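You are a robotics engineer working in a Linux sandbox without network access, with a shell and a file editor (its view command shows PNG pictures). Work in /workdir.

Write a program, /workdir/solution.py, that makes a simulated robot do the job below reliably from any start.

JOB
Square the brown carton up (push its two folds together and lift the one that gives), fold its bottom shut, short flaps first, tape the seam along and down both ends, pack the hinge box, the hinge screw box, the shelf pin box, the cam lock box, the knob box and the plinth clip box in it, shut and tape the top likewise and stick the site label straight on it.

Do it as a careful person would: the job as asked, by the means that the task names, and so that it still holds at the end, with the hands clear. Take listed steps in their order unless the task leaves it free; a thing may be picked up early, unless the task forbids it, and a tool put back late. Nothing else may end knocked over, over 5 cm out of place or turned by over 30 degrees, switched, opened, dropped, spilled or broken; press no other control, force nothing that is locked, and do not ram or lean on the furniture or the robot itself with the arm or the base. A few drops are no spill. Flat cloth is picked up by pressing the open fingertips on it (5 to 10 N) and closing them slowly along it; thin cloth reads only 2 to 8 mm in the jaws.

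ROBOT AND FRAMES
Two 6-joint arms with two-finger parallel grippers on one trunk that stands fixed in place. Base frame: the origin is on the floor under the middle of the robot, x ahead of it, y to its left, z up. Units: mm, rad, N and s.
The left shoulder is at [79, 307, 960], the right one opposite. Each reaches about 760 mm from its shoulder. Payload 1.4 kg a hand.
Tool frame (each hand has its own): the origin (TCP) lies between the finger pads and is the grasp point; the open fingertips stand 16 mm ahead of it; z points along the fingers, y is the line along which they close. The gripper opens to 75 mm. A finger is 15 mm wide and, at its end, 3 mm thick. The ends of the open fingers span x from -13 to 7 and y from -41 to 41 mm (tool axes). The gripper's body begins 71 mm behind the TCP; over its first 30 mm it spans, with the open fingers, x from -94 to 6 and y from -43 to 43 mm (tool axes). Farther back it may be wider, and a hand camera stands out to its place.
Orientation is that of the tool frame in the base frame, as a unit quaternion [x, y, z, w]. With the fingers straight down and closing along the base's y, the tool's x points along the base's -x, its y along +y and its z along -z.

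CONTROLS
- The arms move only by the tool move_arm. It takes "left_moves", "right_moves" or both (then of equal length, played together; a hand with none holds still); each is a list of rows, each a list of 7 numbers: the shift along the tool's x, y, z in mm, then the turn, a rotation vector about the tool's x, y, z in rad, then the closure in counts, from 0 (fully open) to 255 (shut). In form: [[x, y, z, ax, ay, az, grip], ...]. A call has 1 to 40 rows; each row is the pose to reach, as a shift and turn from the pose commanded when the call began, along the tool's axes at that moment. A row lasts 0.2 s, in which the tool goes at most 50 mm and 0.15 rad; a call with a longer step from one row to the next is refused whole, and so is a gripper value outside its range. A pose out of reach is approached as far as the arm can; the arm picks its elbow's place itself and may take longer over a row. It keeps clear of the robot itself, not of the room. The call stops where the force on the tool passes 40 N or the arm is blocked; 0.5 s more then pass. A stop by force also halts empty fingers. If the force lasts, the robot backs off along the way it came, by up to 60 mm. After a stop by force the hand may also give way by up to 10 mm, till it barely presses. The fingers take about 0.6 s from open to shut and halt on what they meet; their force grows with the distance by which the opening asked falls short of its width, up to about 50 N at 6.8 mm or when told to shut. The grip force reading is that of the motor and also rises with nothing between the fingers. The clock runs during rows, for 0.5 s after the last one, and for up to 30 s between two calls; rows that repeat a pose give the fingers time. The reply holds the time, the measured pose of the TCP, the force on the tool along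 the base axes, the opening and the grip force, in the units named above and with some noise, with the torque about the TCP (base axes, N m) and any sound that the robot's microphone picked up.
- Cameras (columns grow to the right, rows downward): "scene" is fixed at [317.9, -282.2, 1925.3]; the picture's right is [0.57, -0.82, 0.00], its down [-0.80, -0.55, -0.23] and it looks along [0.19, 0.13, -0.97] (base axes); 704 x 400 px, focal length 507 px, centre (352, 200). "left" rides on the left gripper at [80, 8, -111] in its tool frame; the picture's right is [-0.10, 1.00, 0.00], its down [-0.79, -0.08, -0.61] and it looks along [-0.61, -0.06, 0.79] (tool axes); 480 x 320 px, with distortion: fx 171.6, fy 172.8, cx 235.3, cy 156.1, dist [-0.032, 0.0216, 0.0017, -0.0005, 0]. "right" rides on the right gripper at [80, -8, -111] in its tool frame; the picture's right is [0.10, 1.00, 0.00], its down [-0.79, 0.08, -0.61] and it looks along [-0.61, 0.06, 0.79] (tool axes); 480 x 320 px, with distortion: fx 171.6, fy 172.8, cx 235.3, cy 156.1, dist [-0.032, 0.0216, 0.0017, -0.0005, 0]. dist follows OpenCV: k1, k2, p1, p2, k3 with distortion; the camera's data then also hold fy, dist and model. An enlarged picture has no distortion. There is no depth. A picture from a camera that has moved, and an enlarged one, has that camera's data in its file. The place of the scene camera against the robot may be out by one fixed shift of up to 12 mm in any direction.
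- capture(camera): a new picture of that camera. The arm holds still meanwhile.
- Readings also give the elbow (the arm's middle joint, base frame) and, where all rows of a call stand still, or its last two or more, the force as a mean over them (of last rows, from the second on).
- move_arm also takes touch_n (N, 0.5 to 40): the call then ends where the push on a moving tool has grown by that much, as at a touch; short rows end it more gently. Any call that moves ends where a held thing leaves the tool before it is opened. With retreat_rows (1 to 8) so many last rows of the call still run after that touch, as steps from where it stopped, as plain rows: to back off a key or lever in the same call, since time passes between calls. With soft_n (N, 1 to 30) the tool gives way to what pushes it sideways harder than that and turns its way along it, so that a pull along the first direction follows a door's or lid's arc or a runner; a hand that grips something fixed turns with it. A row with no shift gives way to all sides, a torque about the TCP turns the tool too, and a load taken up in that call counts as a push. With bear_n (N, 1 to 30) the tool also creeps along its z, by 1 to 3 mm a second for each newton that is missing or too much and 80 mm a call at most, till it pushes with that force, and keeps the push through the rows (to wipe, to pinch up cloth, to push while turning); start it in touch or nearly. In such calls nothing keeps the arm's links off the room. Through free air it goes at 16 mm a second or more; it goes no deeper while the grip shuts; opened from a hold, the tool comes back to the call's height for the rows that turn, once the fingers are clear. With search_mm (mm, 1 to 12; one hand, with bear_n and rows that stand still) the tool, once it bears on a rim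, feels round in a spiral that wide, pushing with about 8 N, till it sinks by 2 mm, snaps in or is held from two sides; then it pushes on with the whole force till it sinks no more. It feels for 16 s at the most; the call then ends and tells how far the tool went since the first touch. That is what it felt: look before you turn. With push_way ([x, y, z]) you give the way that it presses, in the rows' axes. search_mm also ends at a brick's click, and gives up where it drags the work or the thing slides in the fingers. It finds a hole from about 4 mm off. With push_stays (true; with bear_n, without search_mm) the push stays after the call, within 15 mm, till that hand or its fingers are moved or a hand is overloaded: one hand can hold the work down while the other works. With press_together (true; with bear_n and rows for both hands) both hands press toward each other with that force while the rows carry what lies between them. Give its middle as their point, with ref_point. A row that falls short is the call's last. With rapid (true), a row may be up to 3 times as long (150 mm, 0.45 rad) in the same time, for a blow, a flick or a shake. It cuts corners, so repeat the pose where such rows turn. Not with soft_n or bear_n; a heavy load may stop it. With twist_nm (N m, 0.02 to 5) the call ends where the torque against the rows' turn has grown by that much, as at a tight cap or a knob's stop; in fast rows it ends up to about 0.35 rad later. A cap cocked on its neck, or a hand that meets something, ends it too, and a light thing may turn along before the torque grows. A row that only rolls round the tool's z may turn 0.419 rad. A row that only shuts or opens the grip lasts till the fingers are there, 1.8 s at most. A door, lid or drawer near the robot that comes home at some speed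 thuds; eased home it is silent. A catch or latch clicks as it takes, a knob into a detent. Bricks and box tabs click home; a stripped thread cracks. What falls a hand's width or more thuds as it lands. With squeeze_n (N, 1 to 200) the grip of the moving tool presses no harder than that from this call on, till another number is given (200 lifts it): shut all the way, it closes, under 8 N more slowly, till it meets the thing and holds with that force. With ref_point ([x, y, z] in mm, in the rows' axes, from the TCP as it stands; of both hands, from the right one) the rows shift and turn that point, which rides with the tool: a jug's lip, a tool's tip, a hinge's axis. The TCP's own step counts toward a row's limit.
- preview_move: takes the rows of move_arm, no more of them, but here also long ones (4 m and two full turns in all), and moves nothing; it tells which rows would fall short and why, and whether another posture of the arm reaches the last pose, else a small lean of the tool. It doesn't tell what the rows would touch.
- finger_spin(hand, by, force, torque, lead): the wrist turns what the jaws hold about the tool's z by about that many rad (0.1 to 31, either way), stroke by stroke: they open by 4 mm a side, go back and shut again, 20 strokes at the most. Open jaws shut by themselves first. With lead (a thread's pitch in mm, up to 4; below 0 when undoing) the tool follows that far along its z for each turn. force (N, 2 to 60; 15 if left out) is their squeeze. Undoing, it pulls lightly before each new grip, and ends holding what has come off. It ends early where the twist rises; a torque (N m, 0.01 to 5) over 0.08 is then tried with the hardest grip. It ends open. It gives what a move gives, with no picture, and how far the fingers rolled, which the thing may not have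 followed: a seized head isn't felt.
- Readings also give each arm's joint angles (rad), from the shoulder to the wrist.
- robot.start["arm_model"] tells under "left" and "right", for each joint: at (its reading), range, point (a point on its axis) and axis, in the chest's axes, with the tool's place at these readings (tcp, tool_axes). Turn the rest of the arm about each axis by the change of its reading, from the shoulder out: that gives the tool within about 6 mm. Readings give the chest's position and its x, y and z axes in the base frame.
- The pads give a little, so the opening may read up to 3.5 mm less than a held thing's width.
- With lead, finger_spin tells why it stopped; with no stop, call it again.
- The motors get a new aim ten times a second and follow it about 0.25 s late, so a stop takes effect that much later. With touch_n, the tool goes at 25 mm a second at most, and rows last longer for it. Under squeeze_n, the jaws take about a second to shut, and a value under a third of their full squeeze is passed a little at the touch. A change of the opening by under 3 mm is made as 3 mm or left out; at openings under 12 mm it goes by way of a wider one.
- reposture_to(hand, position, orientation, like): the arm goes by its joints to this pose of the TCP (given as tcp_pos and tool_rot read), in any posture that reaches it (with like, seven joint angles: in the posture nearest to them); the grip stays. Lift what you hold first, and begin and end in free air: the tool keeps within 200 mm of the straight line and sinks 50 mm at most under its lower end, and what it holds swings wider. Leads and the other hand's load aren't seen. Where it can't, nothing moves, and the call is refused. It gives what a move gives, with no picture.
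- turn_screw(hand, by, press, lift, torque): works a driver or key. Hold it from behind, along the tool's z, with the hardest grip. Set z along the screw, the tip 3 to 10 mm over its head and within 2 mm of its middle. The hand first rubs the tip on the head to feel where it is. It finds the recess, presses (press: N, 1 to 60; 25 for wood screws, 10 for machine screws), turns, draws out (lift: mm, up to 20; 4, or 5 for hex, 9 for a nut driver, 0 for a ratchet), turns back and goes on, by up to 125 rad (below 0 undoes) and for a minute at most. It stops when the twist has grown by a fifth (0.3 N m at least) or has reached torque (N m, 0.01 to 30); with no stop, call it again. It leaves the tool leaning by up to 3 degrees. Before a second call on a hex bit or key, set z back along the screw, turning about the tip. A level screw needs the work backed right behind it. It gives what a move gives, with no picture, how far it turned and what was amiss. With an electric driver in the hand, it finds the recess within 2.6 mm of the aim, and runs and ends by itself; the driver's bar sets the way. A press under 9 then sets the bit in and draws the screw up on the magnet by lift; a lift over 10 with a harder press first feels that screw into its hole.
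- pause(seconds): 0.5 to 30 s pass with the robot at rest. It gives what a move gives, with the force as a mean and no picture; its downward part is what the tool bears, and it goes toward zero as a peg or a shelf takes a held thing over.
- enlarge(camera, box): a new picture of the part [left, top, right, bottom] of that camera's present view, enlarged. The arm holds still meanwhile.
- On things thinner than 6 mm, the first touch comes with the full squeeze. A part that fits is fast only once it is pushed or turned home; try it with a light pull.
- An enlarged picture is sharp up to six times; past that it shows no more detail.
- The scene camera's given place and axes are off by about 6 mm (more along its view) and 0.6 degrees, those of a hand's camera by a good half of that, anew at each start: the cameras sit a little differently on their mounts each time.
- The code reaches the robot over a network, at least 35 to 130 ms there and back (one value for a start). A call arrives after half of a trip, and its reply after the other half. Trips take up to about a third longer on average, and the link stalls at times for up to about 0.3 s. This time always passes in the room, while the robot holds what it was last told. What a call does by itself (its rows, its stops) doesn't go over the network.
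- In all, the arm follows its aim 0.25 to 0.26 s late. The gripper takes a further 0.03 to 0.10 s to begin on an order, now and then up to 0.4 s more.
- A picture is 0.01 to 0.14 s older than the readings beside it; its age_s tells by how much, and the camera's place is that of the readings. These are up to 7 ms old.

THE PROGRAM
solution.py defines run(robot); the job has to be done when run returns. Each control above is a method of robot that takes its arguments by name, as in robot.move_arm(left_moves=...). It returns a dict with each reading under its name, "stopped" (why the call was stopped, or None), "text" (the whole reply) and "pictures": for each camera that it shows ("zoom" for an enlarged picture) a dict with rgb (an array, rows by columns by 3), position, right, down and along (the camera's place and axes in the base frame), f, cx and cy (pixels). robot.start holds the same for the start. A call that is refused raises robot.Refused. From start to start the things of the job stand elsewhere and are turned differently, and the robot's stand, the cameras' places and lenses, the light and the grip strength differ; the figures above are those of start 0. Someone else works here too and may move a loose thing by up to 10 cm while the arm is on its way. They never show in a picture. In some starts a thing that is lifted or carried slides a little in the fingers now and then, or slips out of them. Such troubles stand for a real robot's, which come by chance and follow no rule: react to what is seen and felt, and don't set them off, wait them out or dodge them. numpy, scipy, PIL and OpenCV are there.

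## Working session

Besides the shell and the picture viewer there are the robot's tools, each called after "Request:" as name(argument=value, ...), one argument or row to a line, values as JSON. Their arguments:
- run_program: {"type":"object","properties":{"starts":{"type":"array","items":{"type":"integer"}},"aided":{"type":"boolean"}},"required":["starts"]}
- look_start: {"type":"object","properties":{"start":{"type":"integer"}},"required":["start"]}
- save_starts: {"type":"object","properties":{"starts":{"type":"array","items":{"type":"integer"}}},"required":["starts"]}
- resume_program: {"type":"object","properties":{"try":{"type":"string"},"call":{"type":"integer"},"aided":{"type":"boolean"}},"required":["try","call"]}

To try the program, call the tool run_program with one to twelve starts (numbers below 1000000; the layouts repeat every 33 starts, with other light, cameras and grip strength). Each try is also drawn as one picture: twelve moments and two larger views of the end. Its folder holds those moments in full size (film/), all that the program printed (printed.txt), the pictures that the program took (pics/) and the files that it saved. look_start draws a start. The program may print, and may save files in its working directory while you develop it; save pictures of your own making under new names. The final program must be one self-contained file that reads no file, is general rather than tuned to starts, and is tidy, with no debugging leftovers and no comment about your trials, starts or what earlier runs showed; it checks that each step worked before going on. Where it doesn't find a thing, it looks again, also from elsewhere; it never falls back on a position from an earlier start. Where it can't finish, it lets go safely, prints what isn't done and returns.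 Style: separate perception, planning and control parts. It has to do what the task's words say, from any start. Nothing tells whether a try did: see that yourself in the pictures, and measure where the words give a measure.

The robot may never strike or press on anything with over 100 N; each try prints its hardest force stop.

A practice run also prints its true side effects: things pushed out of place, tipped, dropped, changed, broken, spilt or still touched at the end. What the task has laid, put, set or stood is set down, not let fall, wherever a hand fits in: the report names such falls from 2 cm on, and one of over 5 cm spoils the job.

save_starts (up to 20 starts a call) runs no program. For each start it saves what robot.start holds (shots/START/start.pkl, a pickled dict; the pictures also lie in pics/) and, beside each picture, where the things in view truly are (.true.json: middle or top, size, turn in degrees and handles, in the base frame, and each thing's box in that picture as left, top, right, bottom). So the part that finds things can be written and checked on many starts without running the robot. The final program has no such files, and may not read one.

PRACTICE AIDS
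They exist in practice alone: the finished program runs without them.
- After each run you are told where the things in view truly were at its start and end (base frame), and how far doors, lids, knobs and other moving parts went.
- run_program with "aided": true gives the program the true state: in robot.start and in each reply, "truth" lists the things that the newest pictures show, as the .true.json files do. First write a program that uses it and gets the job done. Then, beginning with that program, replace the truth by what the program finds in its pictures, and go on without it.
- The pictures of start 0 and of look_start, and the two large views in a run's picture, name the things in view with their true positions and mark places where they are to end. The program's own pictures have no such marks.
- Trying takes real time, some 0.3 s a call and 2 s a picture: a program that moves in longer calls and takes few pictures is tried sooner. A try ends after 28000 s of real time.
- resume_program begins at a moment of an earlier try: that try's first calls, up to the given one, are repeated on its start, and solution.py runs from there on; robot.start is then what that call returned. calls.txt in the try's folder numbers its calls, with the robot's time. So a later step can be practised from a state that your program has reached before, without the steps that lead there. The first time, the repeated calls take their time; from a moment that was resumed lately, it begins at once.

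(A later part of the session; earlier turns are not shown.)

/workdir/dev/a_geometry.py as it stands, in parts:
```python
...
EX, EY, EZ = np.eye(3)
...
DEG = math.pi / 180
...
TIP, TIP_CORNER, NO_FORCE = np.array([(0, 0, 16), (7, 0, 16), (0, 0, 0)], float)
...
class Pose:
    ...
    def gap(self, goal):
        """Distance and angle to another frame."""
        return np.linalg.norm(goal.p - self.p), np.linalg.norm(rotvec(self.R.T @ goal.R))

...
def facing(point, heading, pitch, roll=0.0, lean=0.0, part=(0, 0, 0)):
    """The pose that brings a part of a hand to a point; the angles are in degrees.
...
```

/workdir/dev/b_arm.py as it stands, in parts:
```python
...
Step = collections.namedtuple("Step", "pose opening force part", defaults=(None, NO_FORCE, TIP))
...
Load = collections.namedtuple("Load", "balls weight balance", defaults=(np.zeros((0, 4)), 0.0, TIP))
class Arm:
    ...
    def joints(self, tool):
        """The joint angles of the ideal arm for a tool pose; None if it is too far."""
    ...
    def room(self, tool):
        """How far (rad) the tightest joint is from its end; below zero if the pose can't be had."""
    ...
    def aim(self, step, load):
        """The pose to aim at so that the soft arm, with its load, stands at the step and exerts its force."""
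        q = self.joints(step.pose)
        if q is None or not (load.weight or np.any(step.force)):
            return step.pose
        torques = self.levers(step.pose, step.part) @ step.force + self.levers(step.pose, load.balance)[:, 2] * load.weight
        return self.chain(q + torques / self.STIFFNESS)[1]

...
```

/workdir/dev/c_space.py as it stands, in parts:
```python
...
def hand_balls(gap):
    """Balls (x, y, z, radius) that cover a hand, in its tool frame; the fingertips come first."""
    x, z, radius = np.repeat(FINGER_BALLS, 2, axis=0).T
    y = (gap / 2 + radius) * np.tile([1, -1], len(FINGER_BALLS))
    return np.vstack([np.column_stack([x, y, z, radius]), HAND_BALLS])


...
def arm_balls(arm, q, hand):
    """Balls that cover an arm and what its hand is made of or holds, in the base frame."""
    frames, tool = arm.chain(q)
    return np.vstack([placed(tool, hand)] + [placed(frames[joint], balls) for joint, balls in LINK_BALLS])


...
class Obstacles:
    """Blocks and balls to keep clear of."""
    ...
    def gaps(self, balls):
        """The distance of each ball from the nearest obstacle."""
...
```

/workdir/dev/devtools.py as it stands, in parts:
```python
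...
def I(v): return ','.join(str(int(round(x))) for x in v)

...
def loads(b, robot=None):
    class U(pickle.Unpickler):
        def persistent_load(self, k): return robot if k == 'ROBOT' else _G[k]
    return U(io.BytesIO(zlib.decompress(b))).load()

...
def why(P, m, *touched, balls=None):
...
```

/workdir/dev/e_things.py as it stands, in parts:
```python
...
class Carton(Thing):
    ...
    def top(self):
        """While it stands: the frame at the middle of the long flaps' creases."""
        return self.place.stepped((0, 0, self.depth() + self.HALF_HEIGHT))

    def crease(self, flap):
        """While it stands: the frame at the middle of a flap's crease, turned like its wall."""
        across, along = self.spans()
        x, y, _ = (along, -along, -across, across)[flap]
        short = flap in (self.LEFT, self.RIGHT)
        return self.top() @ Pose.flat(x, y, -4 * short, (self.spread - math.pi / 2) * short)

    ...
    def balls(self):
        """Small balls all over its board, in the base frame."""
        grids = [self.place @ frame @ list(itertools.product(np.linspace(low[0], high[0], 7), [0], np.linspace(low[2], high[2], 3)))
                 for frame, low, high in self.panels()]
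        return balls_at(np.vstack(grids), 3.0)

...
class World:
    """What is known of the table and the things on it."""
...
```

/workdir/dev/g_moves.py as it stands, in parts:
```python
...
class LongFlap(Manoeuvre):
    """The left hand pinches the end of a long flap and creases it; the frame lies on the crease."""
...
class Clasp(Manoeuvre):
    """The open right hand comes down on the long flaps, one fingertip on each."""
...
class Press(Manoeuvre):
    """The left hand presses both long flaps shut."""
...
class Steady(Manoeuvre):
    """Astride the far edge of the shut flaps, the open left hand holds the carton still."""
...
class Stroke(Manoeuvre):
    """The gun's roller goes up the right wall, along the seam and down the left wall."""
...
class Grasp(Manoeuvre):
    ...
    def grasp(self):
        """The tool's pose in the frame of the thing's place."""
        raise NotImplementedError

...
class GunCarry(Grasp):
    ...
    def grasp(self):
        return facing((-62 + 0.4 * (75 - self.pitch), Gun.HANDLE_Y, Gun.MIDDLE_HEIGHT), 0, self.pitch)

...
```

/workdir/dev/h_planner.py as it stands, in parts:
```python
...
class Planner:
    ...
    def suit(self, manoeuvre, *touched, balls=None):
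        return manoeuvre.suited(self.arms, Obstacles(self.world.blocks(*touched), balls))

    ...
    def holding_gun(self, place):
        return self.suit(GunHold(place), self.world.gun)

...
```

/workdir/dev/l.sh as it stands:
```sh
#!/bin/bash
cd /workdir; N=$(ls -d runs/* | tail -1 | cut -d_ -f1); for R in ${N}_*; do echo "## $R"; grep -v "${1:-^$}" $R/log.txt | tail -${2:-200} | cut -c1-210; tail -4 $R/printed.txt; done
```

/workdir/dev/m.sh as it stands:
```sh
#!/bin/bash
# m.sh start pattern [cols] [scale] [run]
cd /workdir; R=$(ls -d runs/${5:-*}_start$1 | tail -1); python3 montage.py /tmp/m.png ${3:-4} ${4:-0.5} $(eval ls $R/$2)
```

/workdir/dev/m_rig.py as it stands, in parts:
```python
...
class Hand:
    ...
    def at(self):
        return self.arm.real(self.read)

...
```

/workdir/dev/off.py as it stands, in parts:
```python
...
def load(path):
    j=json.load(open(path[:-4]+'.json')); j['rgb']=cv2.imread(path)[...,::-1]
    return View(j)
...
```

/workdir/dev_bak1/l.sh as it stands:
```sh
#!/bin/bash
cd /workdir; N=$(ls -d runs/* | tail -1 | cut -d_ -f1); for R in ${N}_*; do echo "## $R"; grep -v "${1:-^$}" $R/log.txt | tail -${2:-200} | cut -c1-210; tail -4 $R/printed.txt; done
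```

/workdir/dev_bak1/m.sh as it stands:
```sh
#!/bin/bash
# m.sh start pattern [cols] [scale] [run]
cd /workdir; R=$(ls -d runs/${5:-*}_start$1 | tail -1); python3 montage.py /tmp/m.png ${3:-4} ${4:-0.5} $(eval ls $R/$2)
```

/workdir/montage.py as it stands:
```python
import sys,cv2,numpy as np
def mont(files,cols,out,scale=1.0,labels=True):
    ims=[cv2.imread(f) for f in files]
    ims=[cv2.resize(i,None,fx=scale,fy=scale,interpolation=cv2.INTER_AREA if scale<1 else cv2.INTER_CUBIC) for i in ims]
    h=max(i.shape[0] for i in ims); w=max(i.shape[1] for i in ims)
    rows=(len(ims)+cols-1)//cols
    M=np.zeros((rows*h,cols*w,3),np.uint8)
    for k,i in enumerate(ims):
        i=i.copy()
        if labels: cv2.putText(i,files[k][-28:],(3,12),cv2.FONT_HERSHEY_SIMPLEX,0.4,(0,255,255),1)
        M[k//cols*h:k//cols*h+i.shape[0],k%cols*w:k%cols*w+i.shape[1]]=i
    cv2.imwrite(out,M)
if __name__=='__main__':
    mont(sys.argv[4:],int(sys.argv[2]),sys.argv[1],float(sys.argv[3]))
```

Request:
resume_program(
  try="069_start4",
  call=513,
  aided=true,
)

```text
start 4: the program ran to its end; ended at 825 s after 27 calls; force stops 0; side effects: site carton back top is still touched; site carton front top is still touched; picture: runs/070_start4/film.png
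truly, at the start (base frame, mm): brown carton middle [477.0, -218.0, 742.0], turned -90.0 degrees; hinge box middle [575.0, 232.0, 758.0], turned 59.0 degrees; brown carton inside top [432.0, -218.0, 828.0], turned -90.0 degrees; hinge screw box middle [467.0, 20.0, 756.0], turned 159.0 degrees; shelf pin box middle [348.0, 40.0, 754.0], turned 98.0 degrees; cam lock box middle [464.0, 226.0, 757.0], turned 9.0 degrees; knob box middle [354.0, 206.0, 759.0], turned 80.0 degrees; plinth clip box middle [454.0, 121.0, 757.0], turned -38.0 degrees; site label middle [616.0, 72.0, 815.0], turned -103.0 degrees; brown carton left bottom flap middle [387.0, -183.0, 749.0], turned to 0.0 degrees (shut 90.0, open 0.0); brown carton front bottom flap middle [383.0, -218.0, 742.0], turned to 0.0 degrees (shut 90.0, open 0.0); brown carton left wall middle [477.0, -183.0, 749.0], turned to 2.0 degrees (shut 90.0, open 0.0); brown carton back bottom flap middle [383.0, -388.0, 752.0], turned to 0.0 degrees (shut 90.0, open 0.0); brown carton back wall middle [477.0, -388.0, 752.0], turned to 178.0 degrees (shut 90.0, open 0.0); brown carton left top flap middle [567.0, -183.0, 749.0], turned to 0.0 degrees (shut 90.0, open 0.0); brown carton front top flap middle [570.0, -218.0, 742.0], turned to 0.0 degrees (shut 90.0, open 0.0)
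truly, at the end (base frame, mm): brown carton middle [557.0, -241.0, 792.0], turned -68.0 degrees; hinge screw box middle [531.0, -334.0, 775.0], turned 22.0 degrees; shelf pin box middle [441.0, -283.0, 785.0], turned 24.0 degrees; cam lock box middle [500.0, -267.0, 775.0], turned -157.0 degrees; knob box middle [456.0, -288.0, 823.0], turned 22.0 degrees; plinth clip box middle [511.0, -276.0, 809.0], turned -157.0 degrees; site label middle [616.0, 72.0, 815.0], turned -103.0 degrees; brown carton left top flap middle [459.0, -196.0, 857.0], turned to 86.8 degrees (shut 90.0, open 0.0); brown carton back top flap middle [445.0, -288.0, 899.0], turned to 48.1 degrees (shut 90.0, open 0.0); brown carton left wall middle [433.0, -161.0, 809.0], turned to 89.5 degrees (shut 90.0, open 0.0); brown carton right top flap middle [518.0, -342.0, 859.0], turned to 87.5 degrees (shut 90.0, open 0.0); brown carton front top flap middle [550.0, -243.0, 880.0], turned to 37.7 degrees (shut 90.0, open 0.0); brown carton back wall middle [401.0, -306.0, 828.0], turned to 90.5 degrees (shut 90.0, open 0.0); brown carton left bottom flap middle [440.0, -205.0, 763.0], turned to 89.7 degrees (shut 90.0, open 0.0); brown carton front bottom flap middle [509.0, -262.0, 751.0], turned to 90.0 degrees (shut 90.0, open 0.0); red tape gun middle [405.0, -561.0, 769.0], turned 33.0 degrees
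truly, parts that move: brown carton left bottom flap turns from 90 (shut) to 0 (open) degrees: 0 at the start, 0 to 164.9 on the way, 89.7 at the end; brown carton front bottom flap turns from 90 (shut) to 0 (open) degrees: 0 at the start, -1.5 to 90.3 on the way, 90 at the end; brown carton left wall turns from 90 (shut) to 0 (open) degrees: 2 at the start, 2 to 135 on the way, 89.5 at the end; brown carton back bottom flap turns from 90 (shut) to 0 (open) degrees: 0 at the start, -6.8 to 90.3 on the way, 90 at the end; brown carton back wall turns from 90 (shut) to 0 (open) degrees: 178 at the start, 45 to 178 on the way, 90.5 at the end; brown carton left top flap turns from 90 (shut) to 0 (open) degrees: 0 at the start, -1.5 to 163 on the way, 86.8 at the end; brown carton front top flap turns from 90 (shut) to 0 (open) degrees: 0 at the start, -2 to 78.8 on the way, 37.7 at the end; brown carton back top flap turns from 90 (shut) to 0 (open) degrees: 0 at the start, -0.6 to 49.5 on the way, 48.1 at the end
Stopped, since end. Not done: tape the top, put the tape gun back, stick the label on, smooth the label down, take the hands away.
```

```bash
cd /workdir && dev/l.sh; dev/m.sh 4 'peek_*.jpg | tail -9' 3 0.75
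```

```text
## runs/070_start4
plan Clasp(90 90 -40) 1.00 LongFlap(12) 1.00
[518]  saw carton by srl [0.33, 0.86, 0.85, 0.86] at 461,-272/21 moved 0,-1/0.1 spread 93 flaps 83,84,0,38
[521] a0 | l tip 352,-235,900 lag 26,-50,98 push -4,10,-5 g3.1
   in crease frame -3,93,62 x [ 0.   0.2 -1. ] z [ 0.  -1.  -0.2]
    truth: carton 539,-241,792 yaw -69.0 tilt 90, bw 92, ftf 39, lbf 90, ltf 88, lw 88, rtf 84
[525] a24 | l tip 374,-227,895 lag 23,-44,92 push -2,8,-6 g3.1
   in crease frame 22,92,57 x [-0.4  0.2 -0.9] z [-0.1 -1.  -0.2]
    truth: carton 540,-243,792 yaw -69.0 tilt 90, btf 22, bw 91, ftf 37, lbf 90, ltf 87, lw 89, rtf 85
[529] a48 | l tip 396,-219,880 lag 22,-34,86 push -1,6,-8 g3.1
   in crease frame 47,92,41 x [-0.7  0.2 -0.6] z [-0.2 -1.  -0.1]
    truth: carton 540,-244,792 yaw -69.0 tilt 90, btf 48, bw 90, ftf 37, lbf 90, ltf 87, lw 90, rtf 88
[533] a60 | l tip 405,-219,882 lag 21,-33,95 push -1,6,-9 g3.5
   in crease frame 55,89,43 x [-0.8  0.2 -0.6] z [-0.2 -1.  -0.1]
    truth: carton 544,-246,792 yaw -70.0 tilt 88, btf 50, bw 90, ftf 37, lbf 90, ltf 87, lw 90, rtf 88
[537] a72 | l tip 428,-214,903 lag 38,-26,125 push -2,2,-12 g6.6
   in crease frame 79,86,62 x [-0.9  0.1 -0.5] z [-0.2 -1.   0. ]
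    truth: carton 557,-241,792 yaw -68.0 tilt 78, btf 48, bw 90, ftf 38, lbf 90, ltf 87, lw 90, rtf 88
GAVE UP 540 Traceback (most recent call last):
  File "solution.py", line 2825, in run
    self.persist(*step)
    ~~~~~~~~~~~~^^^^^^^
  File "solution.py", line 2778, in persist
    return step()
  File "solution.py", line 2789, in seal
    self.folder.shut()
    ~~~~~~~~~~~~~~~~^^
  File "solution.py", line 2593, in shut
    clasp, press = self.clasp(), Press(self.carton.top())
                   ~~~~~~~~~~^^
  File "solution.py", line 2967, in clasp
    raise RuntimeError('end')
RuntimeError: end
Stopped, since end. Not done: tape the top, put the tape gun back, stick the label on, smooth the label down, take the hands away.
```

View /tmp/m.png

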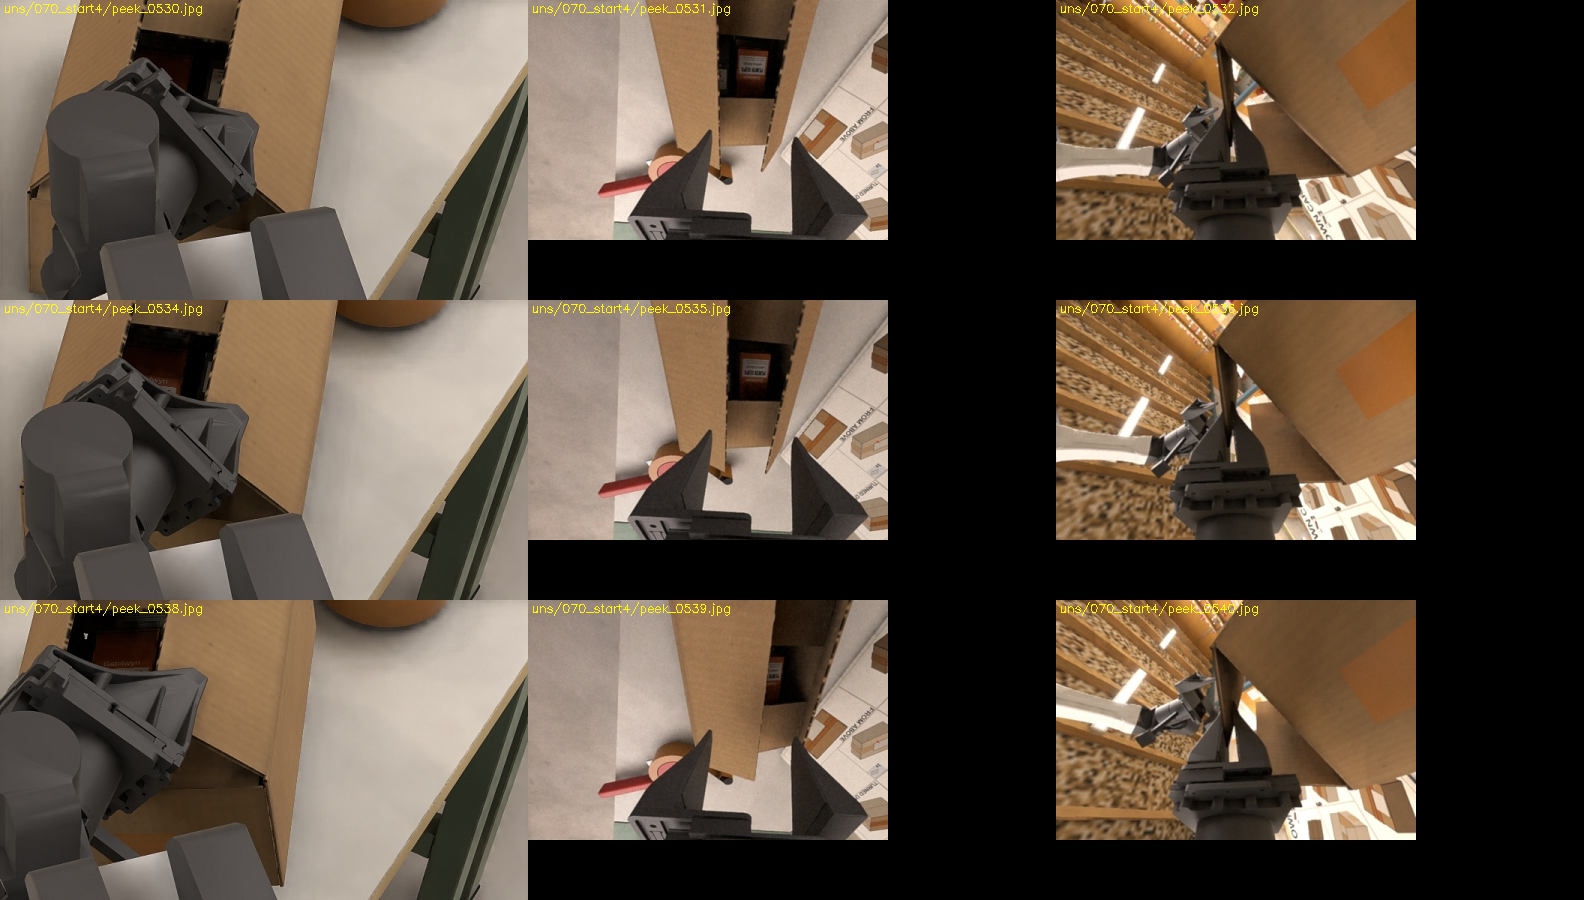

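```bash
cd /workdir && grep -h "blocked" runs/*/log.txt | grep '!!' | cut -c1-100 | sort | uniq -c | head -20; grep -l "blocked" runs/*/log.txt | tr '\n' ' '; sed -n '186,188p' runs/069_start0/calls.txt | cut -c1-300; cat dev/b_arm.py | sed -n 1,138p; cat dev/off.py | cut -c1-200 | head -20
```

```text
      1    !! 132 move_arm stops so far: 1 | stopped in row 9 (left hand): the arm was blocked (hand on some
      2    !! 186 stopped in row 15 (left hand): the arm was blocked (hand on something outside)
      1    !! 192 stopped in row 22 (left hand): the arm was blocked (hand on something outside)
      1    !! 20 move_arm stops so far: 1 | stopped in row 7 (right hand): the arm was blocked (hand on some
      1    !! 531 stopped in row 15 (left hand): the arm was blocked
runs/009_start7/log.txt runs/047_start7/log.txt runs/061_start7/log.txt runs/069_start0/log.txt runs/069_start3/log.txt runs/069_start4/log.txt 186 321.5 s move_arm
187 321.6 s enlarge
188 322.4 s move_arm


# A waypoint of a hand: its pose, its opening, and the force that a part of it exerts there.
Step = collections.namedtuple("Step", "pose opening force part", defaults=(None, NO_FORCE, TIP))

# What a hand carries, in its tool frame: balls that cover it, its weight and its centre of mass.
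Load = collections.namedtuple("Load", "balls weight balance", defaults=(np.zeros((0, 4)), 0.0, TIP))


class Arm:
    """An arm's kinematics, with the errors by which the real arm differs from its readings.

    The joints are swing, shoulder, elbow, pitch, yaw and roll. The errors are a small turn and
    shift of each joint's frame and of the camera's seat; the joints also sag and have some play.
    """

    SHOULDER_OUT, UPPER_ARM, FOREARM, FOREARM_RISE, WRIST_LINK = 20.0, 264.0, 245.0, 60.0, 74.0
    LINKS = np.array([(0, 0, 0), (SHOULDER_OUT, 0, 0), (0, 0, UPPER_ARM), (FOREARM, 0, FOREARM_RISE),
                      (WRIST_LINK, 0, 0), (0, 0, 0)])
    AXES = np.array([EZ, EY, EY, EY, EZ, EX])
    WRIST_TO_TCP = vec(44.0, 0.0, 166.3)
    TOOL = Pose.aimed((0, 0, 0), EX, -EZ).stepped(WRIST_TO_TCP)
    LOW = vec(-2.58, -1.535, 0.035, -1.535, -1.535, -2.059)
    HIGH = vec(2.58, 2.059, 3.054, 1.535, 1.535, 2.059)
    USUAL = vec(0.0, 0.2, 1.9, 0.4, 0.0, 0.0)
    STIFFNESS = vec(80, 80, 80, 10, 10, 10) * 1000.0
    SAG, PLAY = vec(0, 0.3, 0, 1.1, 0, 0) * DEG / 300, vec(0, 0.1, 0.25, 0.2, 0.25, 0.15) * DEG
    ERROR_SPREAD = np.ravel(np.array([(0.3, 0.7, 0.5, 7, 3, 2), (0.1, 0.4, 0.1, 0.5, 0.5, 3), (0.1, 0.3, 0.1, 0.5, 0.5, 1),
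                                      (0.1, 2.0, 0.1, 1.5, 0.5, 0.5), (0.2, 0.6, 2.0, 1.5, 0.5, 0.5),
                                      (2.5, 0.3, 0.8, 3, 0.5, 0.5), (0.25, 0.25, 0.25, 3, 2.5, 2.5)]) * np.repeat((DEG, 1), 3))

    def __init__(self, side):
        self.side = side
        self.base = vec(60, 300 if side == "left" else -300, 960)
        self.errors = np.zeros(len(self.ERROR_SPREAD))
        self.offsets = np.zeros(6)

    def set_errors(self, errors):
        self.errors = errors
        self.offsets = self.joints(self.real_chain(self.USUAL)[1]) - self.USUAL

    def joints(self, tool):
        """The joint angles of the ideal arm for a tool pose; None if it is too far."""
        wrist = tool @ -self.WRIST_TO_TCP - self.base
        swing = math.atan2(wrist[1], wrist[0])
        c, s = math.cos(swing), math.sin(swing)
        local = np.array([[c, s, 0], [-s, c, 0], [0, 0, 1]]) @ tool.R
        yaw = math.asin(max(-1.0, min(1.0, local[1, 2])))
        pitch = math.atan2(-local[2, 2], local[0, 2])
        up = vec(math.sin(pitch), 0, math.cos(pitch))
        roll = math.atan2(up @ local[:, 1], -up @ local[:, 0])
        out = math.hypot(wrist[0], wrist[1]) - self.SHOULDER_OUT - self.WRIST_LINK * math.cos(pitch)
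        high = wrist[2] + self.WRIST_LINK * math.sin(pitch)
        fore, reach = math.hypot(self.FOREARM, self.FOREARM_RISE), math.hypot(out, high)
        cos_bend = (reach ** 2 - self.UPPER_ARM ** 2 - fore ** 2) / (2 * self.UPPER_ARM * fore)
        if abs(cos_bend) >= 1:
            return None
        bend = math.acos(cos_bend)
        shoulder = math.atan2(out, high) - math.atan2(fore * math.sin(bend), self.UPPER_ARM + fore * cos_bend)
        elbow = bend + math.atan2(self.FOREARM_RISE, self.FOREARM)
        return vec(swing, shoulder, elbow, pitch - shoulder - elbow + math.pi / 2, yaw, roll)

    def room(self, tool):
        """How far (rad) the tightest joint is from its end; below zero if the pose can't be had."""
        q = self.joints(tool)
        if q is None:
            return -1.0
        read = q - self.offsets
        stretch = min(q[2], read[2]) - math.atan2(self.FOREARM_RISE, self.FOREARM) - 0.25
        return min((read - self.LOW).min(), (self.HIGH - read).min(), stretch, math.pi / 2 - 0.03 - abs(q[4]))

    def chain(self, q, errors=None):
        """The frames of the six joints, and the tool's pose."""
        frame, frames = Pose(self.base), []
        for k, angle in enumerate(q - vec(0, 0, math.pi / 2, 0, 0, 0)):
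            link = Pose(self.LINKS[k], spun(self.AXES[k] * angle))
            frame = frame @ (link if errors is None else displaced(link, errors[6 * k:6 * k + 6]))
            frames.append(frame)
        return frames, frame @ self.TOOL

    def lines(self, frames):
        """A point and the direction of each joint's axis."""
        return np.array([f.p for f in frames]), np.array([f.R @ axis for f, axis in zip(frames, self.AXES)])

    def real_chain(self, q):
        frames, tool = self.chain(q)
        points, axes = self.lines(frames)
        levers = -np.cross(axes, tool @ (-40, 0, -110) - points)[:, 2]
        return self.chain(q + self.SAG * levers + self.PLAY * np.tanh(levers / 10), self.errors)

    def real(self, read):
        """Where the tool is when it is read at this pose."""
        q = self.joints(read)
        return read if q is None else self.real_chain(q)[1]

    def reading(self, tool):
        """The pose to command so that the tool really gets to this one."""
        read = self.chain(self.joints(tool) - self.offsets)[1]
        for _ in range(2):
            read = tool @ self.real(read).inv() @ read
        return read

    def camera(self, read, told):
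        """The real pose of the hand's camera, and the twist of it that each error makes."""
        frames, tool = self.real_chain(self.joints(read))
        camera = tool @ displaced(read.inv() @ told, self.errors[36:])
        pairs = zip(frames + [camera], [Pose()] + frames[:-1] + [tool])
        return camera, np.vstack([frame_twists(Pose(frame.p, parent.R)) for frame, parent in pairs])

    def levers(self, tool, part):
        """The torque on each joint for a unit force of a part of the hand along each axis."""
        points, axes = self.lines(self.chain(self.joints(tool))[0])
        return np.cross(axes, tool @ part - points)

    def aim(self, step, load):
        """The pose to aim at so that the soft arm, with its load, stands at the step and exerts its force."""
        q = self.joints(step.pose)
        if q is None or not (load.weight or np.any(step.force)):
            return step.pose
        torques = self.levers(step.pose, step.part) @ step.force + self.levers(step.pose, load.balance)[:, 2] * load.weight
        return self.chain(q + torques / self.STIFFNESS)[1]

    def push(self, tool, aim, part, load):
        """The force that a part of the hand exerts when the arm is held off its aim like this."""
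        torques = (self.joints(aim) - self.joints(tool)) * self.STIFFNESS - self.levers(tool, load.balance)[:, 2] * load.weight
        trust = vec(1, 1, 1, 4, 4, 4)
        return np.linalg.lstsq(self.levers(tool, part) * trust[:, None], torques * trust, rcond=None)[0]


def frame_twists(frame):
    """Unit turns about a frame's axes and unit shifts along them, as twists about the origin."""
    axes = frame.R.T
    return np.block([[axes, np.cross(frame.p, axes)], [np.zeros((3, 3)), axes]])


def displaced(frame, error):
    """A frame turned about its origin and shifted by six small values along its parent's axes."""
    return Pose(frame.p + error[3:], spun(error[:3]) @ frame.R)
# offline helpers
import glob,json,pickle,os,sys,time
for _p in sorted(glob.glob('/workdir/dev/[a-z]_*.py')): exec(compile(open(_p).read(),_p,'exec'))
np.set_printoptions(precision=1, suppress=True, linewidth=170)
def I(v): return ','.join(str(int(round(x))) for x in v)
def load(path):
    j=json.load(open(path[:-4]+'.json')); j['rgb']=cv2.imread(path)[...,::-1]
    return View(j)
def rect(v,frame,ur,vr,res,grid=10):
    """picture of the frame's xy plane: x to the right, y down"""
    us=np.arange(ur[0],ur[1],res);vs=np.arange(vr[0],vr[1],res)
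    U,V=np.meshgrid(us,vs); px=v.project(frame@np.stack([U,V,U*0],-1)).astype('f4')
    im=cv2.remap(v.rgb[...,::-1].copy(),px[...,0],px[...,1],cv2.INTER_CUBIC)
    if grid:
      for u in range(int(math.ceil(ur[0]/grid))*grid,int(ur[1]),grid):
        for w in range(int(math.ceil(vr[0]/grid))*grid,int(vr[1]),grid):
            c=(int(round((u-ur[0])/res)),int(round((w-vr[0])/res)))
            big=u%(5*grid)==0 and w%(5*grid)==0
            cv2.circle(im,c,2 if big else 1,(0,0,255) if big else (255,80,0),-1)
            if big: cv2.putText(im,f'{u},{w}',(c[0]+2,c[1]-3),0,0.35,(0,200,0),1)
```

```bash
cd /workdir && export OMP_NUM_THREADS=1; cat > /tmp/q.py <<'EOF'
exec(open('/workdir/dev/off.py').read()); exec(open('/workdir/dev/devtools.py').read())
for s in range(8):
    n,job=loads(open(f'/workdir/runs/069_start{s}/cp_09.pkl','rb').read())
    c=job.world.carton; arm=job.rig.left.arm; out=[]
    for m,f in ((Press(c.top()),19),(job.planner.suit(Steady(c.top()),c),18)):
        st_=m.at(0,f); aim=arm.aim(st_,Load()); g=aim.gap(st_.pose)
        out+=[round(g[0]),round(g[1],2),I((arm.joints(aim)-arm.joints(st_.pose))/DEG)]
    print(s,I(c.place.p),*out)
EOF
python3 /tmp/q.py; grep -B3 -A3 blocked runs/061_start7/log.txt runs/047_start7/log.txt runs/009_start7/log.txt | cut -c1-250; grep -A2 "TROUBLE 186" runs/069_start[03]/log.txt | cut -c1-200
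```

```text
0 476,-294,741 240 0.71 0,9,6,25,0,0 163 0.39 0,8,5,14,3,6
1 449,-260,742 227 0.69 0,8,6,25,0,0 147 0.36 0,8,5,12,7,6
2 478,-263,742 232 0.7 0,8,6,25,0,0 154 0.37 0,8,5,12,7,6
3 475,-293,743 239 0.71 0,9,6,26,0,0 165 0.4 0,8,5,13,6,6
4 459,-260,737 229 0.69 0,8,6,25,0,0 150 0.37 0,8,5,13,7,6
5 462,-255,740 228 0.69 0,8,6,26,0,0 151 0.38 0,8,5,13,6,6
6 477,-263,739 231 0.69 0,8,6,25,1,0 148 0.34 0,8,5,12,4,6
7 465,-257,740 228 0.69 0,8,6,25,1,0 147 0.35 0,8,5,11,7,6
runs/061_start7/log.txt-[184] gun up | r tip 386,-590,822 lag -10,-1,-21 push 0,0,1 g21.8
runs/061_start7/log.txt-plan Stroke() 1.00 Press(-95 15) 1.00
runs/061_start7/log.txt-[191]  saw carton by s [0.35, 0.9, 0.89, 0.9] at 473,-259/17 moved 0,0/0.4 spread 88 flaps 88,86,41,40
runs/061_start7/log.txt:   !! 192 stopped in row 22 (left hand): the arm was blocked (hand on something outside)
runs/061_start7/log.txt:TROUBLE stopped in row 22 (left hand): the arm was blocked (hand on something outside); the commanded pose is now the measured one
--
runs/047_start7/log.txt-plan 55 13.89 [61, 31, 17, 0]
runs/047_start7/log.txt-plan 65 13.89 [66, 34, 25, 28]
runs/047_start7/log.txt-plan 75 13.89 [70, 36, 31, 32]
runs/047_start7/log.txt:   !! 132 move_arm stops so far: 1 | stopped in row 9 (left hand): the arm was blocked (hand on something outside); the commanded pose is now the measured one
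runs/047_start7/log.txt-   !! 133 move_arm heard: rip | stops so far: 1
runs/047_start7/log.txt-touch
runs/047_start7/log.txt-    roller 21,-120,-18 th 81 push [-5.4  5.   0.4] true-read 6,-3,5
--
runs/009_start7/log.txt-    truth: carton [413.0, -109.0, 742.0] yaw -89.0 tilt 0, btf 0, bw 178, fbf 0, lbf 0, ltf 0, lw 2
runs/009_start7/log.txt-press 27 tips [ -2.8 126.1   4.3] [   5.3 -270.6    1.4] F -2,24,7 2,-26,0
runs/009_start7/log.txt-    truth: carton [413.0, -109.0, 742.0] yaw -89.0 tilt 0, btf 0, bw 178, fbf 0, lbf 0, ltf 0, lw 2
runs/009_start7/log.txt:   !! 20 move_arm stops so far: 1 | stopped in row 7 (right hand): the arm was blocked (hand on something outside); the commanded pose is now the measured one
runs/009_start7/log.txt-press 32 tips [ -3.  136.3   2.7] [  12.4 -284.6    1.1] F 0,29,8 0,-30,0
runs/009_start7/log.txt-    truth: carton [413.0, -109.0, 742.0] yaw -89.0 tilt 0, btf 0, bw 178, fbf 0, lbf 0, ltf 0, lw 2
runs/069_start0/log.txt:TROUBLE 186 stopped in row 15 (left hand): the arm was blocked (hand on something outside); the commanded pose is now the measured one
runs/069_start0/log.txt-    truth: carton 391,-318,876 yaw -69.0 tilt 90, bbf 80, bw 92, fbf 87, lbf 90, lw 88, rbf 91, rw 88
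runs/069_start0/log.txt-[193]  saw carton by srl [0.36, 0.8, 0.8, 0.84] at 469,-282/22 moved -6,3/0.2 spread 92 flaps 40,78,54,86
--
runs/069_start3/log.txt:TROUBLE 186 stopped in row 15 (left hand): the arm was blocked (hand on something outside); the commanded pose is now the measured one
runs/069_start3/log.txt-    truth: carton 411,-309,876 yaw -68.0 tilt 90, bbf 42, bw 92, fbf 86, lbf 90, lw 88, rbf 94
runs/069_start3/log.txt-[193]  saw carton by srl [0.33, 0.71, 0.72, 0.8] at 492,-287/23 moved 1,-3/0.9 spread 89 flaps 54,84,54,41
```

```bash
cd /workdir; export OMP_NUM_THREADS=1; cat > /tmp/q.py <<'EOF'
exec(open('/workdir/dev/off.py').read()); exec(open('/workdir/dev/devtools.py').read())
for s,k in ((0,9),(1,9),(2,9),(4,19)):
    n,job=loads(open(f'/workdir/runs/069_start{s}/cp_{k:02d}.pkl','rb').read())
    c=job.world.carton; arm=job.rig.left.arm; R=job.rig.right.arm; P=job.planner
    hold=P.holding_gun(job.world.gun.place); S=Stroke(c.top(),grasp=hold.grasp())
    B=np.vstack([arm_balls(R,R.joints(S.at(*r).pose),np.vstack([hand_balls(22),S.load().balls])) for r in Stroke.FIRST_HALF])
    C=P.suit(Clasp(c.top()),c).balls(R)
    out=[]
    for pitch in (15,22,30,38):
        st_=Step(c.top()@facing((0,70,2),-75,pitch,part=TIP_CORNER),45,-EZ*19,TIP_CORNER); aim=arm.aim(st_,Load()); g=aim.gap(st_.pose)
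        L=arm_balls(arm,arm.joints(st_.pose),hand_balls(45))
        out+=[f'| p{pitch} lag {g[0]:.0f} {g[1]:.2f} room {arm.room(st_.pose):.2f} gun {Obstacles(World.STAND[:1],B).gaps(L[L[:,0]>250]).min():.0f} clasp {Obstacles(World.STAND[:1],C).gaps(L[L[:,0]>250]).min():.0f}']
    print(s,*out)
    for p in (-8,-4,0,4,12):
        print('   ',p,[ (round(m.ease,2),why(P,m,c)) for w,i in ((2,1),(3,-1)) for m in [P.suit(LongFlap(c.crease(w),inward=i,start=0,end=72,pitch=p),c)]])
EOF
python3 /tmp/q.py; sed -n 1,157p dev/c_space.py | sed -n '/^def hand_balls/,$p'
```

```text
0 | p15 lag 240 0.71 room 1.00 gun 43 clasp 35 | p22 lag 228 0.68 room 0.85 gun 42 clasp 21 | p30 lag 211 0.63 room 0.62 gun 34 clasp 6 | p38 lag 191 0.58 room 0.26 gun 19 clasp -9
    -8 [(1.0, 'step3 joints -43,41,117,-71,-19,-73'), (1.0, 'step3 joints -43,42,115,-70,-34,70')]
    -4 [(1.0, 'step3 joints -42,41,115,-68,-24,-73'), (1.0, 'step3 joints -45,41,116,-68,-29,71')]
    0 [(1.0, 'step3 joints -41,41,113,-64,-29,-72'), (1.0, 'step3 joints -46,40,117,-66,-24,72')]
    4 [(1.0, 'step3 joints -40,42,110,-61,-34,-71'), (1.0, 'step3 joints -48,39,117,-64,-18,72')]
    12 [(1.0, 'step2 ball30 stand 72mm'), (1.0, 'step3 joints -51,37,117,-60,-8,73')]
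1 | p15 lag 227 0.69 room 0.91 gun 43 clasp 26 | p22 lag 216 0.66 room 1.15 gun 42 clasp 20 | p30 lag 201 0.62 room 0.96 gun 34 clasp 12 | p38 lag 182 0.56 room 0.71 gun 19 clasp -1
    -8 [(np.float64(0.49), 'step3 joints -41,37,127,-77,-24,-73'), (np.float64(0.53), 'step3 joints -41,38,125,-76,-39,70')]
    -4 [(np.float64(0.78), 'step3 joints -39,37,125,-73,-29,-73'), (np.float64(0.72), 'step3 joints -42,36,127,-74,-33,71')]
    0 [(1.0, 'step3 joints -38,37,123,-70,-34,-72'), (np.float64(0.9), 'step3 joints -44,35,127,-72,-28,72')]
    4 [(1.0, 'step3 joints -37,37,120,-66,-38,-71'), (1.0, 'step3 joints -46,33,128,-70,-22,73')]
    12 [(1.0, 'step3 joints -36,38,115,-57,-48,-68'), (1.0, 'step3 joints -49,31,128,-65,-11,73')]
2 | p15 lag 232 0.70 room 1.03 gun 43 clasp 35 | p22 lag 221 0.67 room 1.04 gun 42 clasp 21 | p30 lag 205 0.62 room 0.83 gun 34 clasp 6 | p38 lag 186 0.57 room 0.55 gun 19 clasp -9
    -8 [(1.0, 'step3 joints -40,39,122,-74,-23,-73'), (1.0, 'step3 joints -40,40,120,-73,-38,70')]
    -4 [(1.0, 'step3 joints -38,39,120,-71,-28,-73'), (1.0, 'step3 joints -41,38,121,-71,-33,71')]
    0 [(1.0, 'step3 joints -37,39,118,-67,-33,-72'), (1.0, 'step3 joints -43,37,122,-69,-27,72')]
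    4 [(1.0, 'step3 joints -36,39,116,-63,-38,-71'), (1.0, 'step3 joints -44,36,123,-67,-22,73')]
    12 [(1.0, 'step3 joints -35,40,110,-54,-47,-68'), (1.0, 'step3 joints -48,34,122,-63,-11,73')]
4 | p15 lag 232 0.69 room 0.82 gun 43 clasp 47 | p22 lag 224 0.66 room 1.06 gun 42 clasp 34 | p30 lag 210 0.62 room 0.97 gun 34 clasp 20 | p38 lag 193 0.57 room 0.75 gun 19 clasp 8
    -8 [(np.float64(-1.06), 'step0 aim'), (np.float64(0.02), 'step3 joints -42,56,121,-90,-35,70')]
    -4 [(np.float64(0.42), 'step3 joints -42,56,118,-85,-24,-73'), (np.float64(0.16), 'step3 joints -44,55,122,-88,-30,71')]
    0 [(np.float64(0.71), 'step3 joints -41,56,116,-82,-29,-72'), (np.float64(0.31), 'step3 joints -46,54,123,-87,-24,72')]
    4 [(1.0, 'step3 joints -40,55,114,-78,-34,-71'), (np.float64(0.46), 'step3 joints -47,52,124,-85,-19,72')]
    12 [(1.0, 'step3 joints -38,55,109,-69,-43,-69'), (np.float64(0.81), 'step3 joints -51,50,124,-81,-7,73')]
def hand_balls(gap):
    """Balls (x, y, z, radius) that cover a hand, in its tool frame; the fingertips come first."""
    x, z, radius = np.repeat(FINGER_BALLS, 2, axis=0).T
    y = (gap / 2 + radius) * np.tile([1, -1], len(FINGER_BALLS))
    return np.vstack([np.column_stack([x, y, z, radius]), HAND_BALLS])


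def placed(pose, balls):
    return np.column_stack([pose @ balls[:, :3], balls[:, 3]])


LINK_BALLS = ((1, np.array([(0, 0, 180, 44), (0, 0, 264, 50)])),
              (2, np.array([(37, 0, 60, 38), (86, 0, 60, 38), (135, 0, 60, 38), (191, 0, 60, 38), (245, 0, 60, 45)])),
              (3, np.array([(74, 0, 0, 40), (74, 0, 65, 42)])))


def arm_balls(arm, q, hand):
    """Balls that cover an arm and what its hand is made of or holds, in the base frame."""
    frames, tool = arm.chain(q)
    return np.vstack([placed(tool, hand)] + [placed(frames[joint], balls) for joint, balls in LINK_BALLS])


def arm_parts(arm, q, tool, gap):
    """Groups of balls whose hulls hide what lies behind an arm; the fingers and the palm come first."""
    frames, hand = arm.chain(q)[0], placed(tool, hand_balls(gap))
    upper, fore, wrist = (placed(frames[joint], balls) for joint, balls in LINK_BALLS)
    return [hand[0:20:2], hand[1:20:2], hand[12:27], hand[27:], np.vstack([hand[20:22], wrist[:1]]),
            np.vstack([wrist, fore[-1:]]), np.vstack([fore, upper[-1:]]), np.vstack([upper, (*arm.base, 55)])]


def balls_at(points, radius):
    return np.column_stack([points, np.full(len(points), radius)])


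class Obstacles:
    """Blocks and balls to keep clear of."""

    def __init__(self, blocks, balls=None):
        self.axes = np.array([block.pose.R for block in blocks])
        self.shifts = np.array([[block.pose.p @ block.pose.R] for block in blocks])
        self.halves, self.balls = np.array([[block.half] for block in blocks]), balls

    def gaps(self, balls):
        """The distance of each ball from the nearest obstacle."""
        beyond = np.abs(balls[:, :3] @ self.axes - self.shifts) - self.halves
        gaps = (np.linalg.norm(np.maximum(beyond, 0), axis=-1) + np.minimum(beyond.max(-1), 0)).min(0)
        if self.balls is not None:
            gaps = np.minimum(gaps, (spatial.distance.cdist(balls[:, :3], self.balls[:, :3]) - self.balls[:, 3]).min(1))
        return gaps - balls[:, 3]


def plan_way(arm, start, goal, hand, obstacles, margin):
    """Tool poses along a free way by the joints; near its ends it may be as tight as they are."""
    ends = [arm.joints(start), arm.joints(goal)]
    if ends[0] is None or ends[1] is None:
        return None
    end_balls = [arm_balls(arm, q, hand) for q in ends]
    end_gaps = [obstacles.gaps(balls) for balls in end_balls]

    def steps(a, b):
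        return np.linspace(a, b, 2 + int(np.abs((b - a) * vec(1, 1, 0.9, 0.6, 0.5, 0.4)).max() / 0.04))[1:]

    def free(q):
        balls = arm_balls(arm, q, hand)
        wanted = min([margin] + [gaps.min() - 2 + 0.1 * np.abs(balls - near).max() for gaps, near in zip(end_gaps, end_balls)])
        return obstacles.gaps(balls).min() >= wanted

    def open_between(a, b):
        line = steps(a, b)
        return all(free(line[k]) for k in sorted(range(len(line)), key=lambda k: k % 4))

    def candidates():
        for rise in (60, 130, 220):
            for pose in (start, goal):
                yield pose.moved(EZ * rise)
                yield pose.stepped((0, 0, -0.6 * rise)).moved(EZ * 0.5 * rise)
        chance = np.random.default_rng(0)
        for _ in range(500):
            pose = start.toward(goal, np.clip(chance.uniform(-0.3, 1.3), 0, 1))
            spread = chance.uniform(0.2, 1)
            shift = (chance.normal(0, 110, 3) + EZ * chance.uniform(0, 300)) * spread
            yield Pose(pose.p + shift, spun(chance.normal(0, 0.5 * spread, 3)) @ pose.R)

    def search():
        if open_between(*ends):
            return ends
        trees = [[[ends[0]]], [[ends[1]]]]
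        for pose in candidates():
            if arm.room(pose) < 0.03 or not free(arm.joints(pose)):
                continue
            q, joined = arm.joints(pose), []
            for tree in trees:
                nearest = sorted(tree[1:], key=lambda branch: np.abs(branch[-1] - q).max())[:3]
                branch = next((b for b in tree[:1] + nearest if open_between(b[-1], q)), None)
                if branch is not None:
                    tree.append(branch + [q])
                    joined.append(branch)
            if len(joined) == 2:
                return joined[0] + [q] + joined[1][::-1]
        return None

    corners = search()
    if corners is None:
        return None
    return [arm.chain(q)[1] for a, b in zip(corners, corners[1:]) for q in steps(a, b)]


def wanted_gaps(balls):
    return np.clip(0.6 * balls[:, 3], 6, 25)


def ease(arm, steps, obstacles, load=Load()):
    """How comfortable these steps are: 1 with good room at the joints and round the arm, 0 with none."""
    score = 1.0
    for step in steps:
        score = min(score, arm.room(step.pose) / (12 * DEG))
        if score < 0:
            return score - 1
    for step in steps:
        balls = arm_balls(arm, arm.joints(step.pose), np.vstack([hand_balls(step.opening), load.balls]))
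        room = (obstacles.gaps(balls) / wanted_gaps(balls)).min()
        score = min(score, room, arm.room(arm.aim(step, load)) / (6 * DEG))
        if score < -1:
            return -1.0
    return score


def choose(options, ease_of, cost):
    """The option that is easiest, less its cost; and its ease."""
    best, best_value, best_ease = None, -math.inf, -math.inf
    for option in sorted(options, key=cost):
        if 1 - cost(option) <= best_value:
            break
        found = ease_of(option)
        if found - cost(option) > best_value:
            best, best_value, best_ease = option, found - cost(option), found
    return best, best_ease
```

```bash
cd /workdir && grep -B4 -A14 -m1 "TROUBLE.*held thing" runs/069_start6/log.txt | cut -c1-200; grep -B4 -A6 -m1 "did not close" runs/069_start4/log.txt | cut -c1-200; grep -h -B2 "TROUBLE.*held thing" runs/0[56][0-8]*/log.txt | cut -c1-160 | head
```

```text
[286]  saw hinge box by srl [0.5, 1.0, 1.0, 1.0] at 359,0/-0 moved -1,0/-0.1
plan BoxGrasp(55 20 0 0) 1.00
[291]  saw hinge box by srl [0.45, 0.99, 0.99, 0.99] at 359,0/1 moved 0,0/0.7
   !! 294 stopped in row 6 (right hand): the held thing left the tool
TROUBLE 294 stopped in row 6 (right hand): the held thing left the tool; the commanded pose is now the measured one
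    truth: carton 536,-226,792 yaw -68.0 tilt 90, bw 92, fbf 90, lbf 90, lw 88
plan BoxGrasp(55 20 0 0) 1.00
[304]  saw hinge box by srl [0.45, 0.99, 0.99, 0.99] at 355,-3/-2 moved -6,-5/-2.8
[307] lifted | r tip 352,-6,817 lag -5,-5,-9 push 0,0,2 g51.2
plan Stow(0) 1.00
[310]  saw carton by sl [0.19, 0.91, 0.91, 0.89] at 460,-257/22 moved 0,1/-0.3 spread 92 flaps 2,-1,-1,2
[312] down | r tip 457,-334,760 lag -4,1,1 push 1,-1,-3 g51.2
   off [-1.4  0.5  1. ]
   missing False slot 458,-335,746 -68 ([451.0, -338.0, 765.0], -158.0, 0)
plan BoxGrasp(84 20 0 0) 1.00
[317]  saw hinge screw box by sl [0.59, 1.0, 1.0, 1.0] at 469,154/102 moved -1,-1/0.0
[320] lifted | l tip 466,155,813 lag -3,1,-6 push 0,0,1 g45.4
[325]  saw hinge screw box by sl [0.53, 1.0, 1.0, 1.0] at 361,0/-0 moved 1,0/-0.3
plan BoxGrasp(55 20 0 0) 1.00
== checkpoint 12 call 281 t474 -> straighten
== checkpoint 13 call 282 t475 -> pack
plan BoxGrasp(72 20 0 0) 1.00
[286]  saw hinge box by srl [0.6, 1.0, 1.0, 1.0] at 575,237/149 moved -1,0/-0.3
TROUBLE 289 the fingers did not close on the hinge box as they should
    truth: carton 539,-226,792 yaw -68.0 tilt 90, lw 88, rw 88
[297]  saw hinge screw box by srl [0.39, 0.9, 0.89, 0.9] at 468,23/68 moved 0,-1/-1.9
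plan BoxGrasp(72 20 0 0) 1.00
[301]  saw hinge box by srl [0.05] FAILED
[304]  saw hinge box by srl [0.44, 0.61, 0.63, 0.59] at 651,231/148 moved 76,-6/-0.9
TROUBLE 304 the hinge box is not where it was
```

```bash
cd /workdir && grep -n "plinth\|TROUBLE\|GAVE" runs/069_start6/log.txt | tail -22 | cut -c1-170; grep -B6 -m2 "TROUBLE.*held thing" runs/069_start6/log.txt | tail -7| cut -c1-170; grep -A22 -m1 "did not close" runs/069_start4/log.txt | tail -16 | cut -c1-170
```

```text
137:TROUBLE 294 stopped in row 6 (right hand): the held thing left the tool; the commanded pose is now the measured one
186:TROUBLE 399 the knob box is not where it was
189:[409]  saw plinth clip box by srl [0.56, 1.0, 1.0, 1.0] at 321,110/12 moved 0,0/-0.1
190:TROUBLE 412 the fingers did not close on the plinth clip box as they should
192:[420]  saw plinth clip box by srl [-0.11] FAILED
193:[423]  saw plinth clip box by srl [0.53, 0.39, 0.48, 0.38] at 342,172/-8 moved 21,61/-19.3
195:[428]  saw plinth clip box by srl [0.55, 0.61, 0.59, 0.6] at 340,175/-4 moved -2,3/3.6
196:TROUBLE 431 the fingers did not close on the plinth clip box as they should
199:[440]  saw plinth clip box by srl [0.57, 0.65, 0.65, 0.65] at 340,179/-4 moved 0,3/0.4
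200:TROUBLE 443 the fingers did not close on the plinth clip box as they should
202:TROUBLE 447 the fingers did not close on the plinth clip box as they should
204:GAVE UP 451 the fingers did not close on the plinth clip box as they should
[277]  saw hinge box by srl [0.54, 1.0, 1.0, 1.0] at 341,286/16 moved -1,0/-0.3
[280] lifted | l tip 338,286,817 lag -4,0,-4 push 0,0,2 g51.2
[286]  saw hinge box by srl [0.5, 1.0, 1.0, 1.0] at 359,0/-0 moved -1,0/-0.1
plan BoxGrasp(55 20 0 0) 1.00
[291]  saw hinge box by srl [0.45, 0.99, 0.99, 0.99] at 359,0/1 moved 0,0/0.7
   !! 294 stopped in row 6 (right hand): the held thing left the tool
TROUBLE 294 stopped in row 6 (right hand): the held thing left the tool; the commanded pose is now the measured one
    truth: carton 539,-226,792 yaw -68.0 tilt 90, lw 88, rw 88
[312]  saw hinge screw box by srl [0.39, 0.9, 0.9, 0.9] at 468,24/68 moved 0,0/0.2
plan BoxGrasp(60 20 0 20) 1.00
[316]  saw hinge box by srl [0.49, 0.81, 0.81, 0.81] at 651,232/148 moved 1,1/0.2
[319] lifted | l tip 650,231,813 lag -6,-4,-13 push 0,0,1 g53.9
[325]  saw hinge box by srl [0.55, 0.95, 0.95, 0.95] at 389,-65/-31 moved -1,-5/-5.8
plan BoxGrasp(55 20 0 0) 1.00
[331]  saw hinge box by srl [0.5, 1.0, 1.0, 1.0] at 388,-66/-30 moved -1,-1/0.7
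[334] lifted | r tip 385,-68,816 lag -4,-3,-8 push -1,0,2 g51.4
plan Stow(0) 1.00
[337]  saw carton by sl [0.36, 0.84, 0.86, 0.86] at 458,-258/21 moved -1,2/-0.6 spread 93 flaps -4,0,2,0
[339] down | r tip 455,-335,758 lag -3,1,0 push 1,-1,-2 g51.4
   off [-0.3  0.2 -0.2]
   missing True slot 455,-336,744 -69 ([450.0, -339.0, 765.0], 20.0, 0)
plan BoxGrasp(55 20 0 0) 0.73
[346]  saw hinge screw box by srl [0.57, 0.96, 0.96, 0.96] at 469,24/71 moved 1,0/2.8
```

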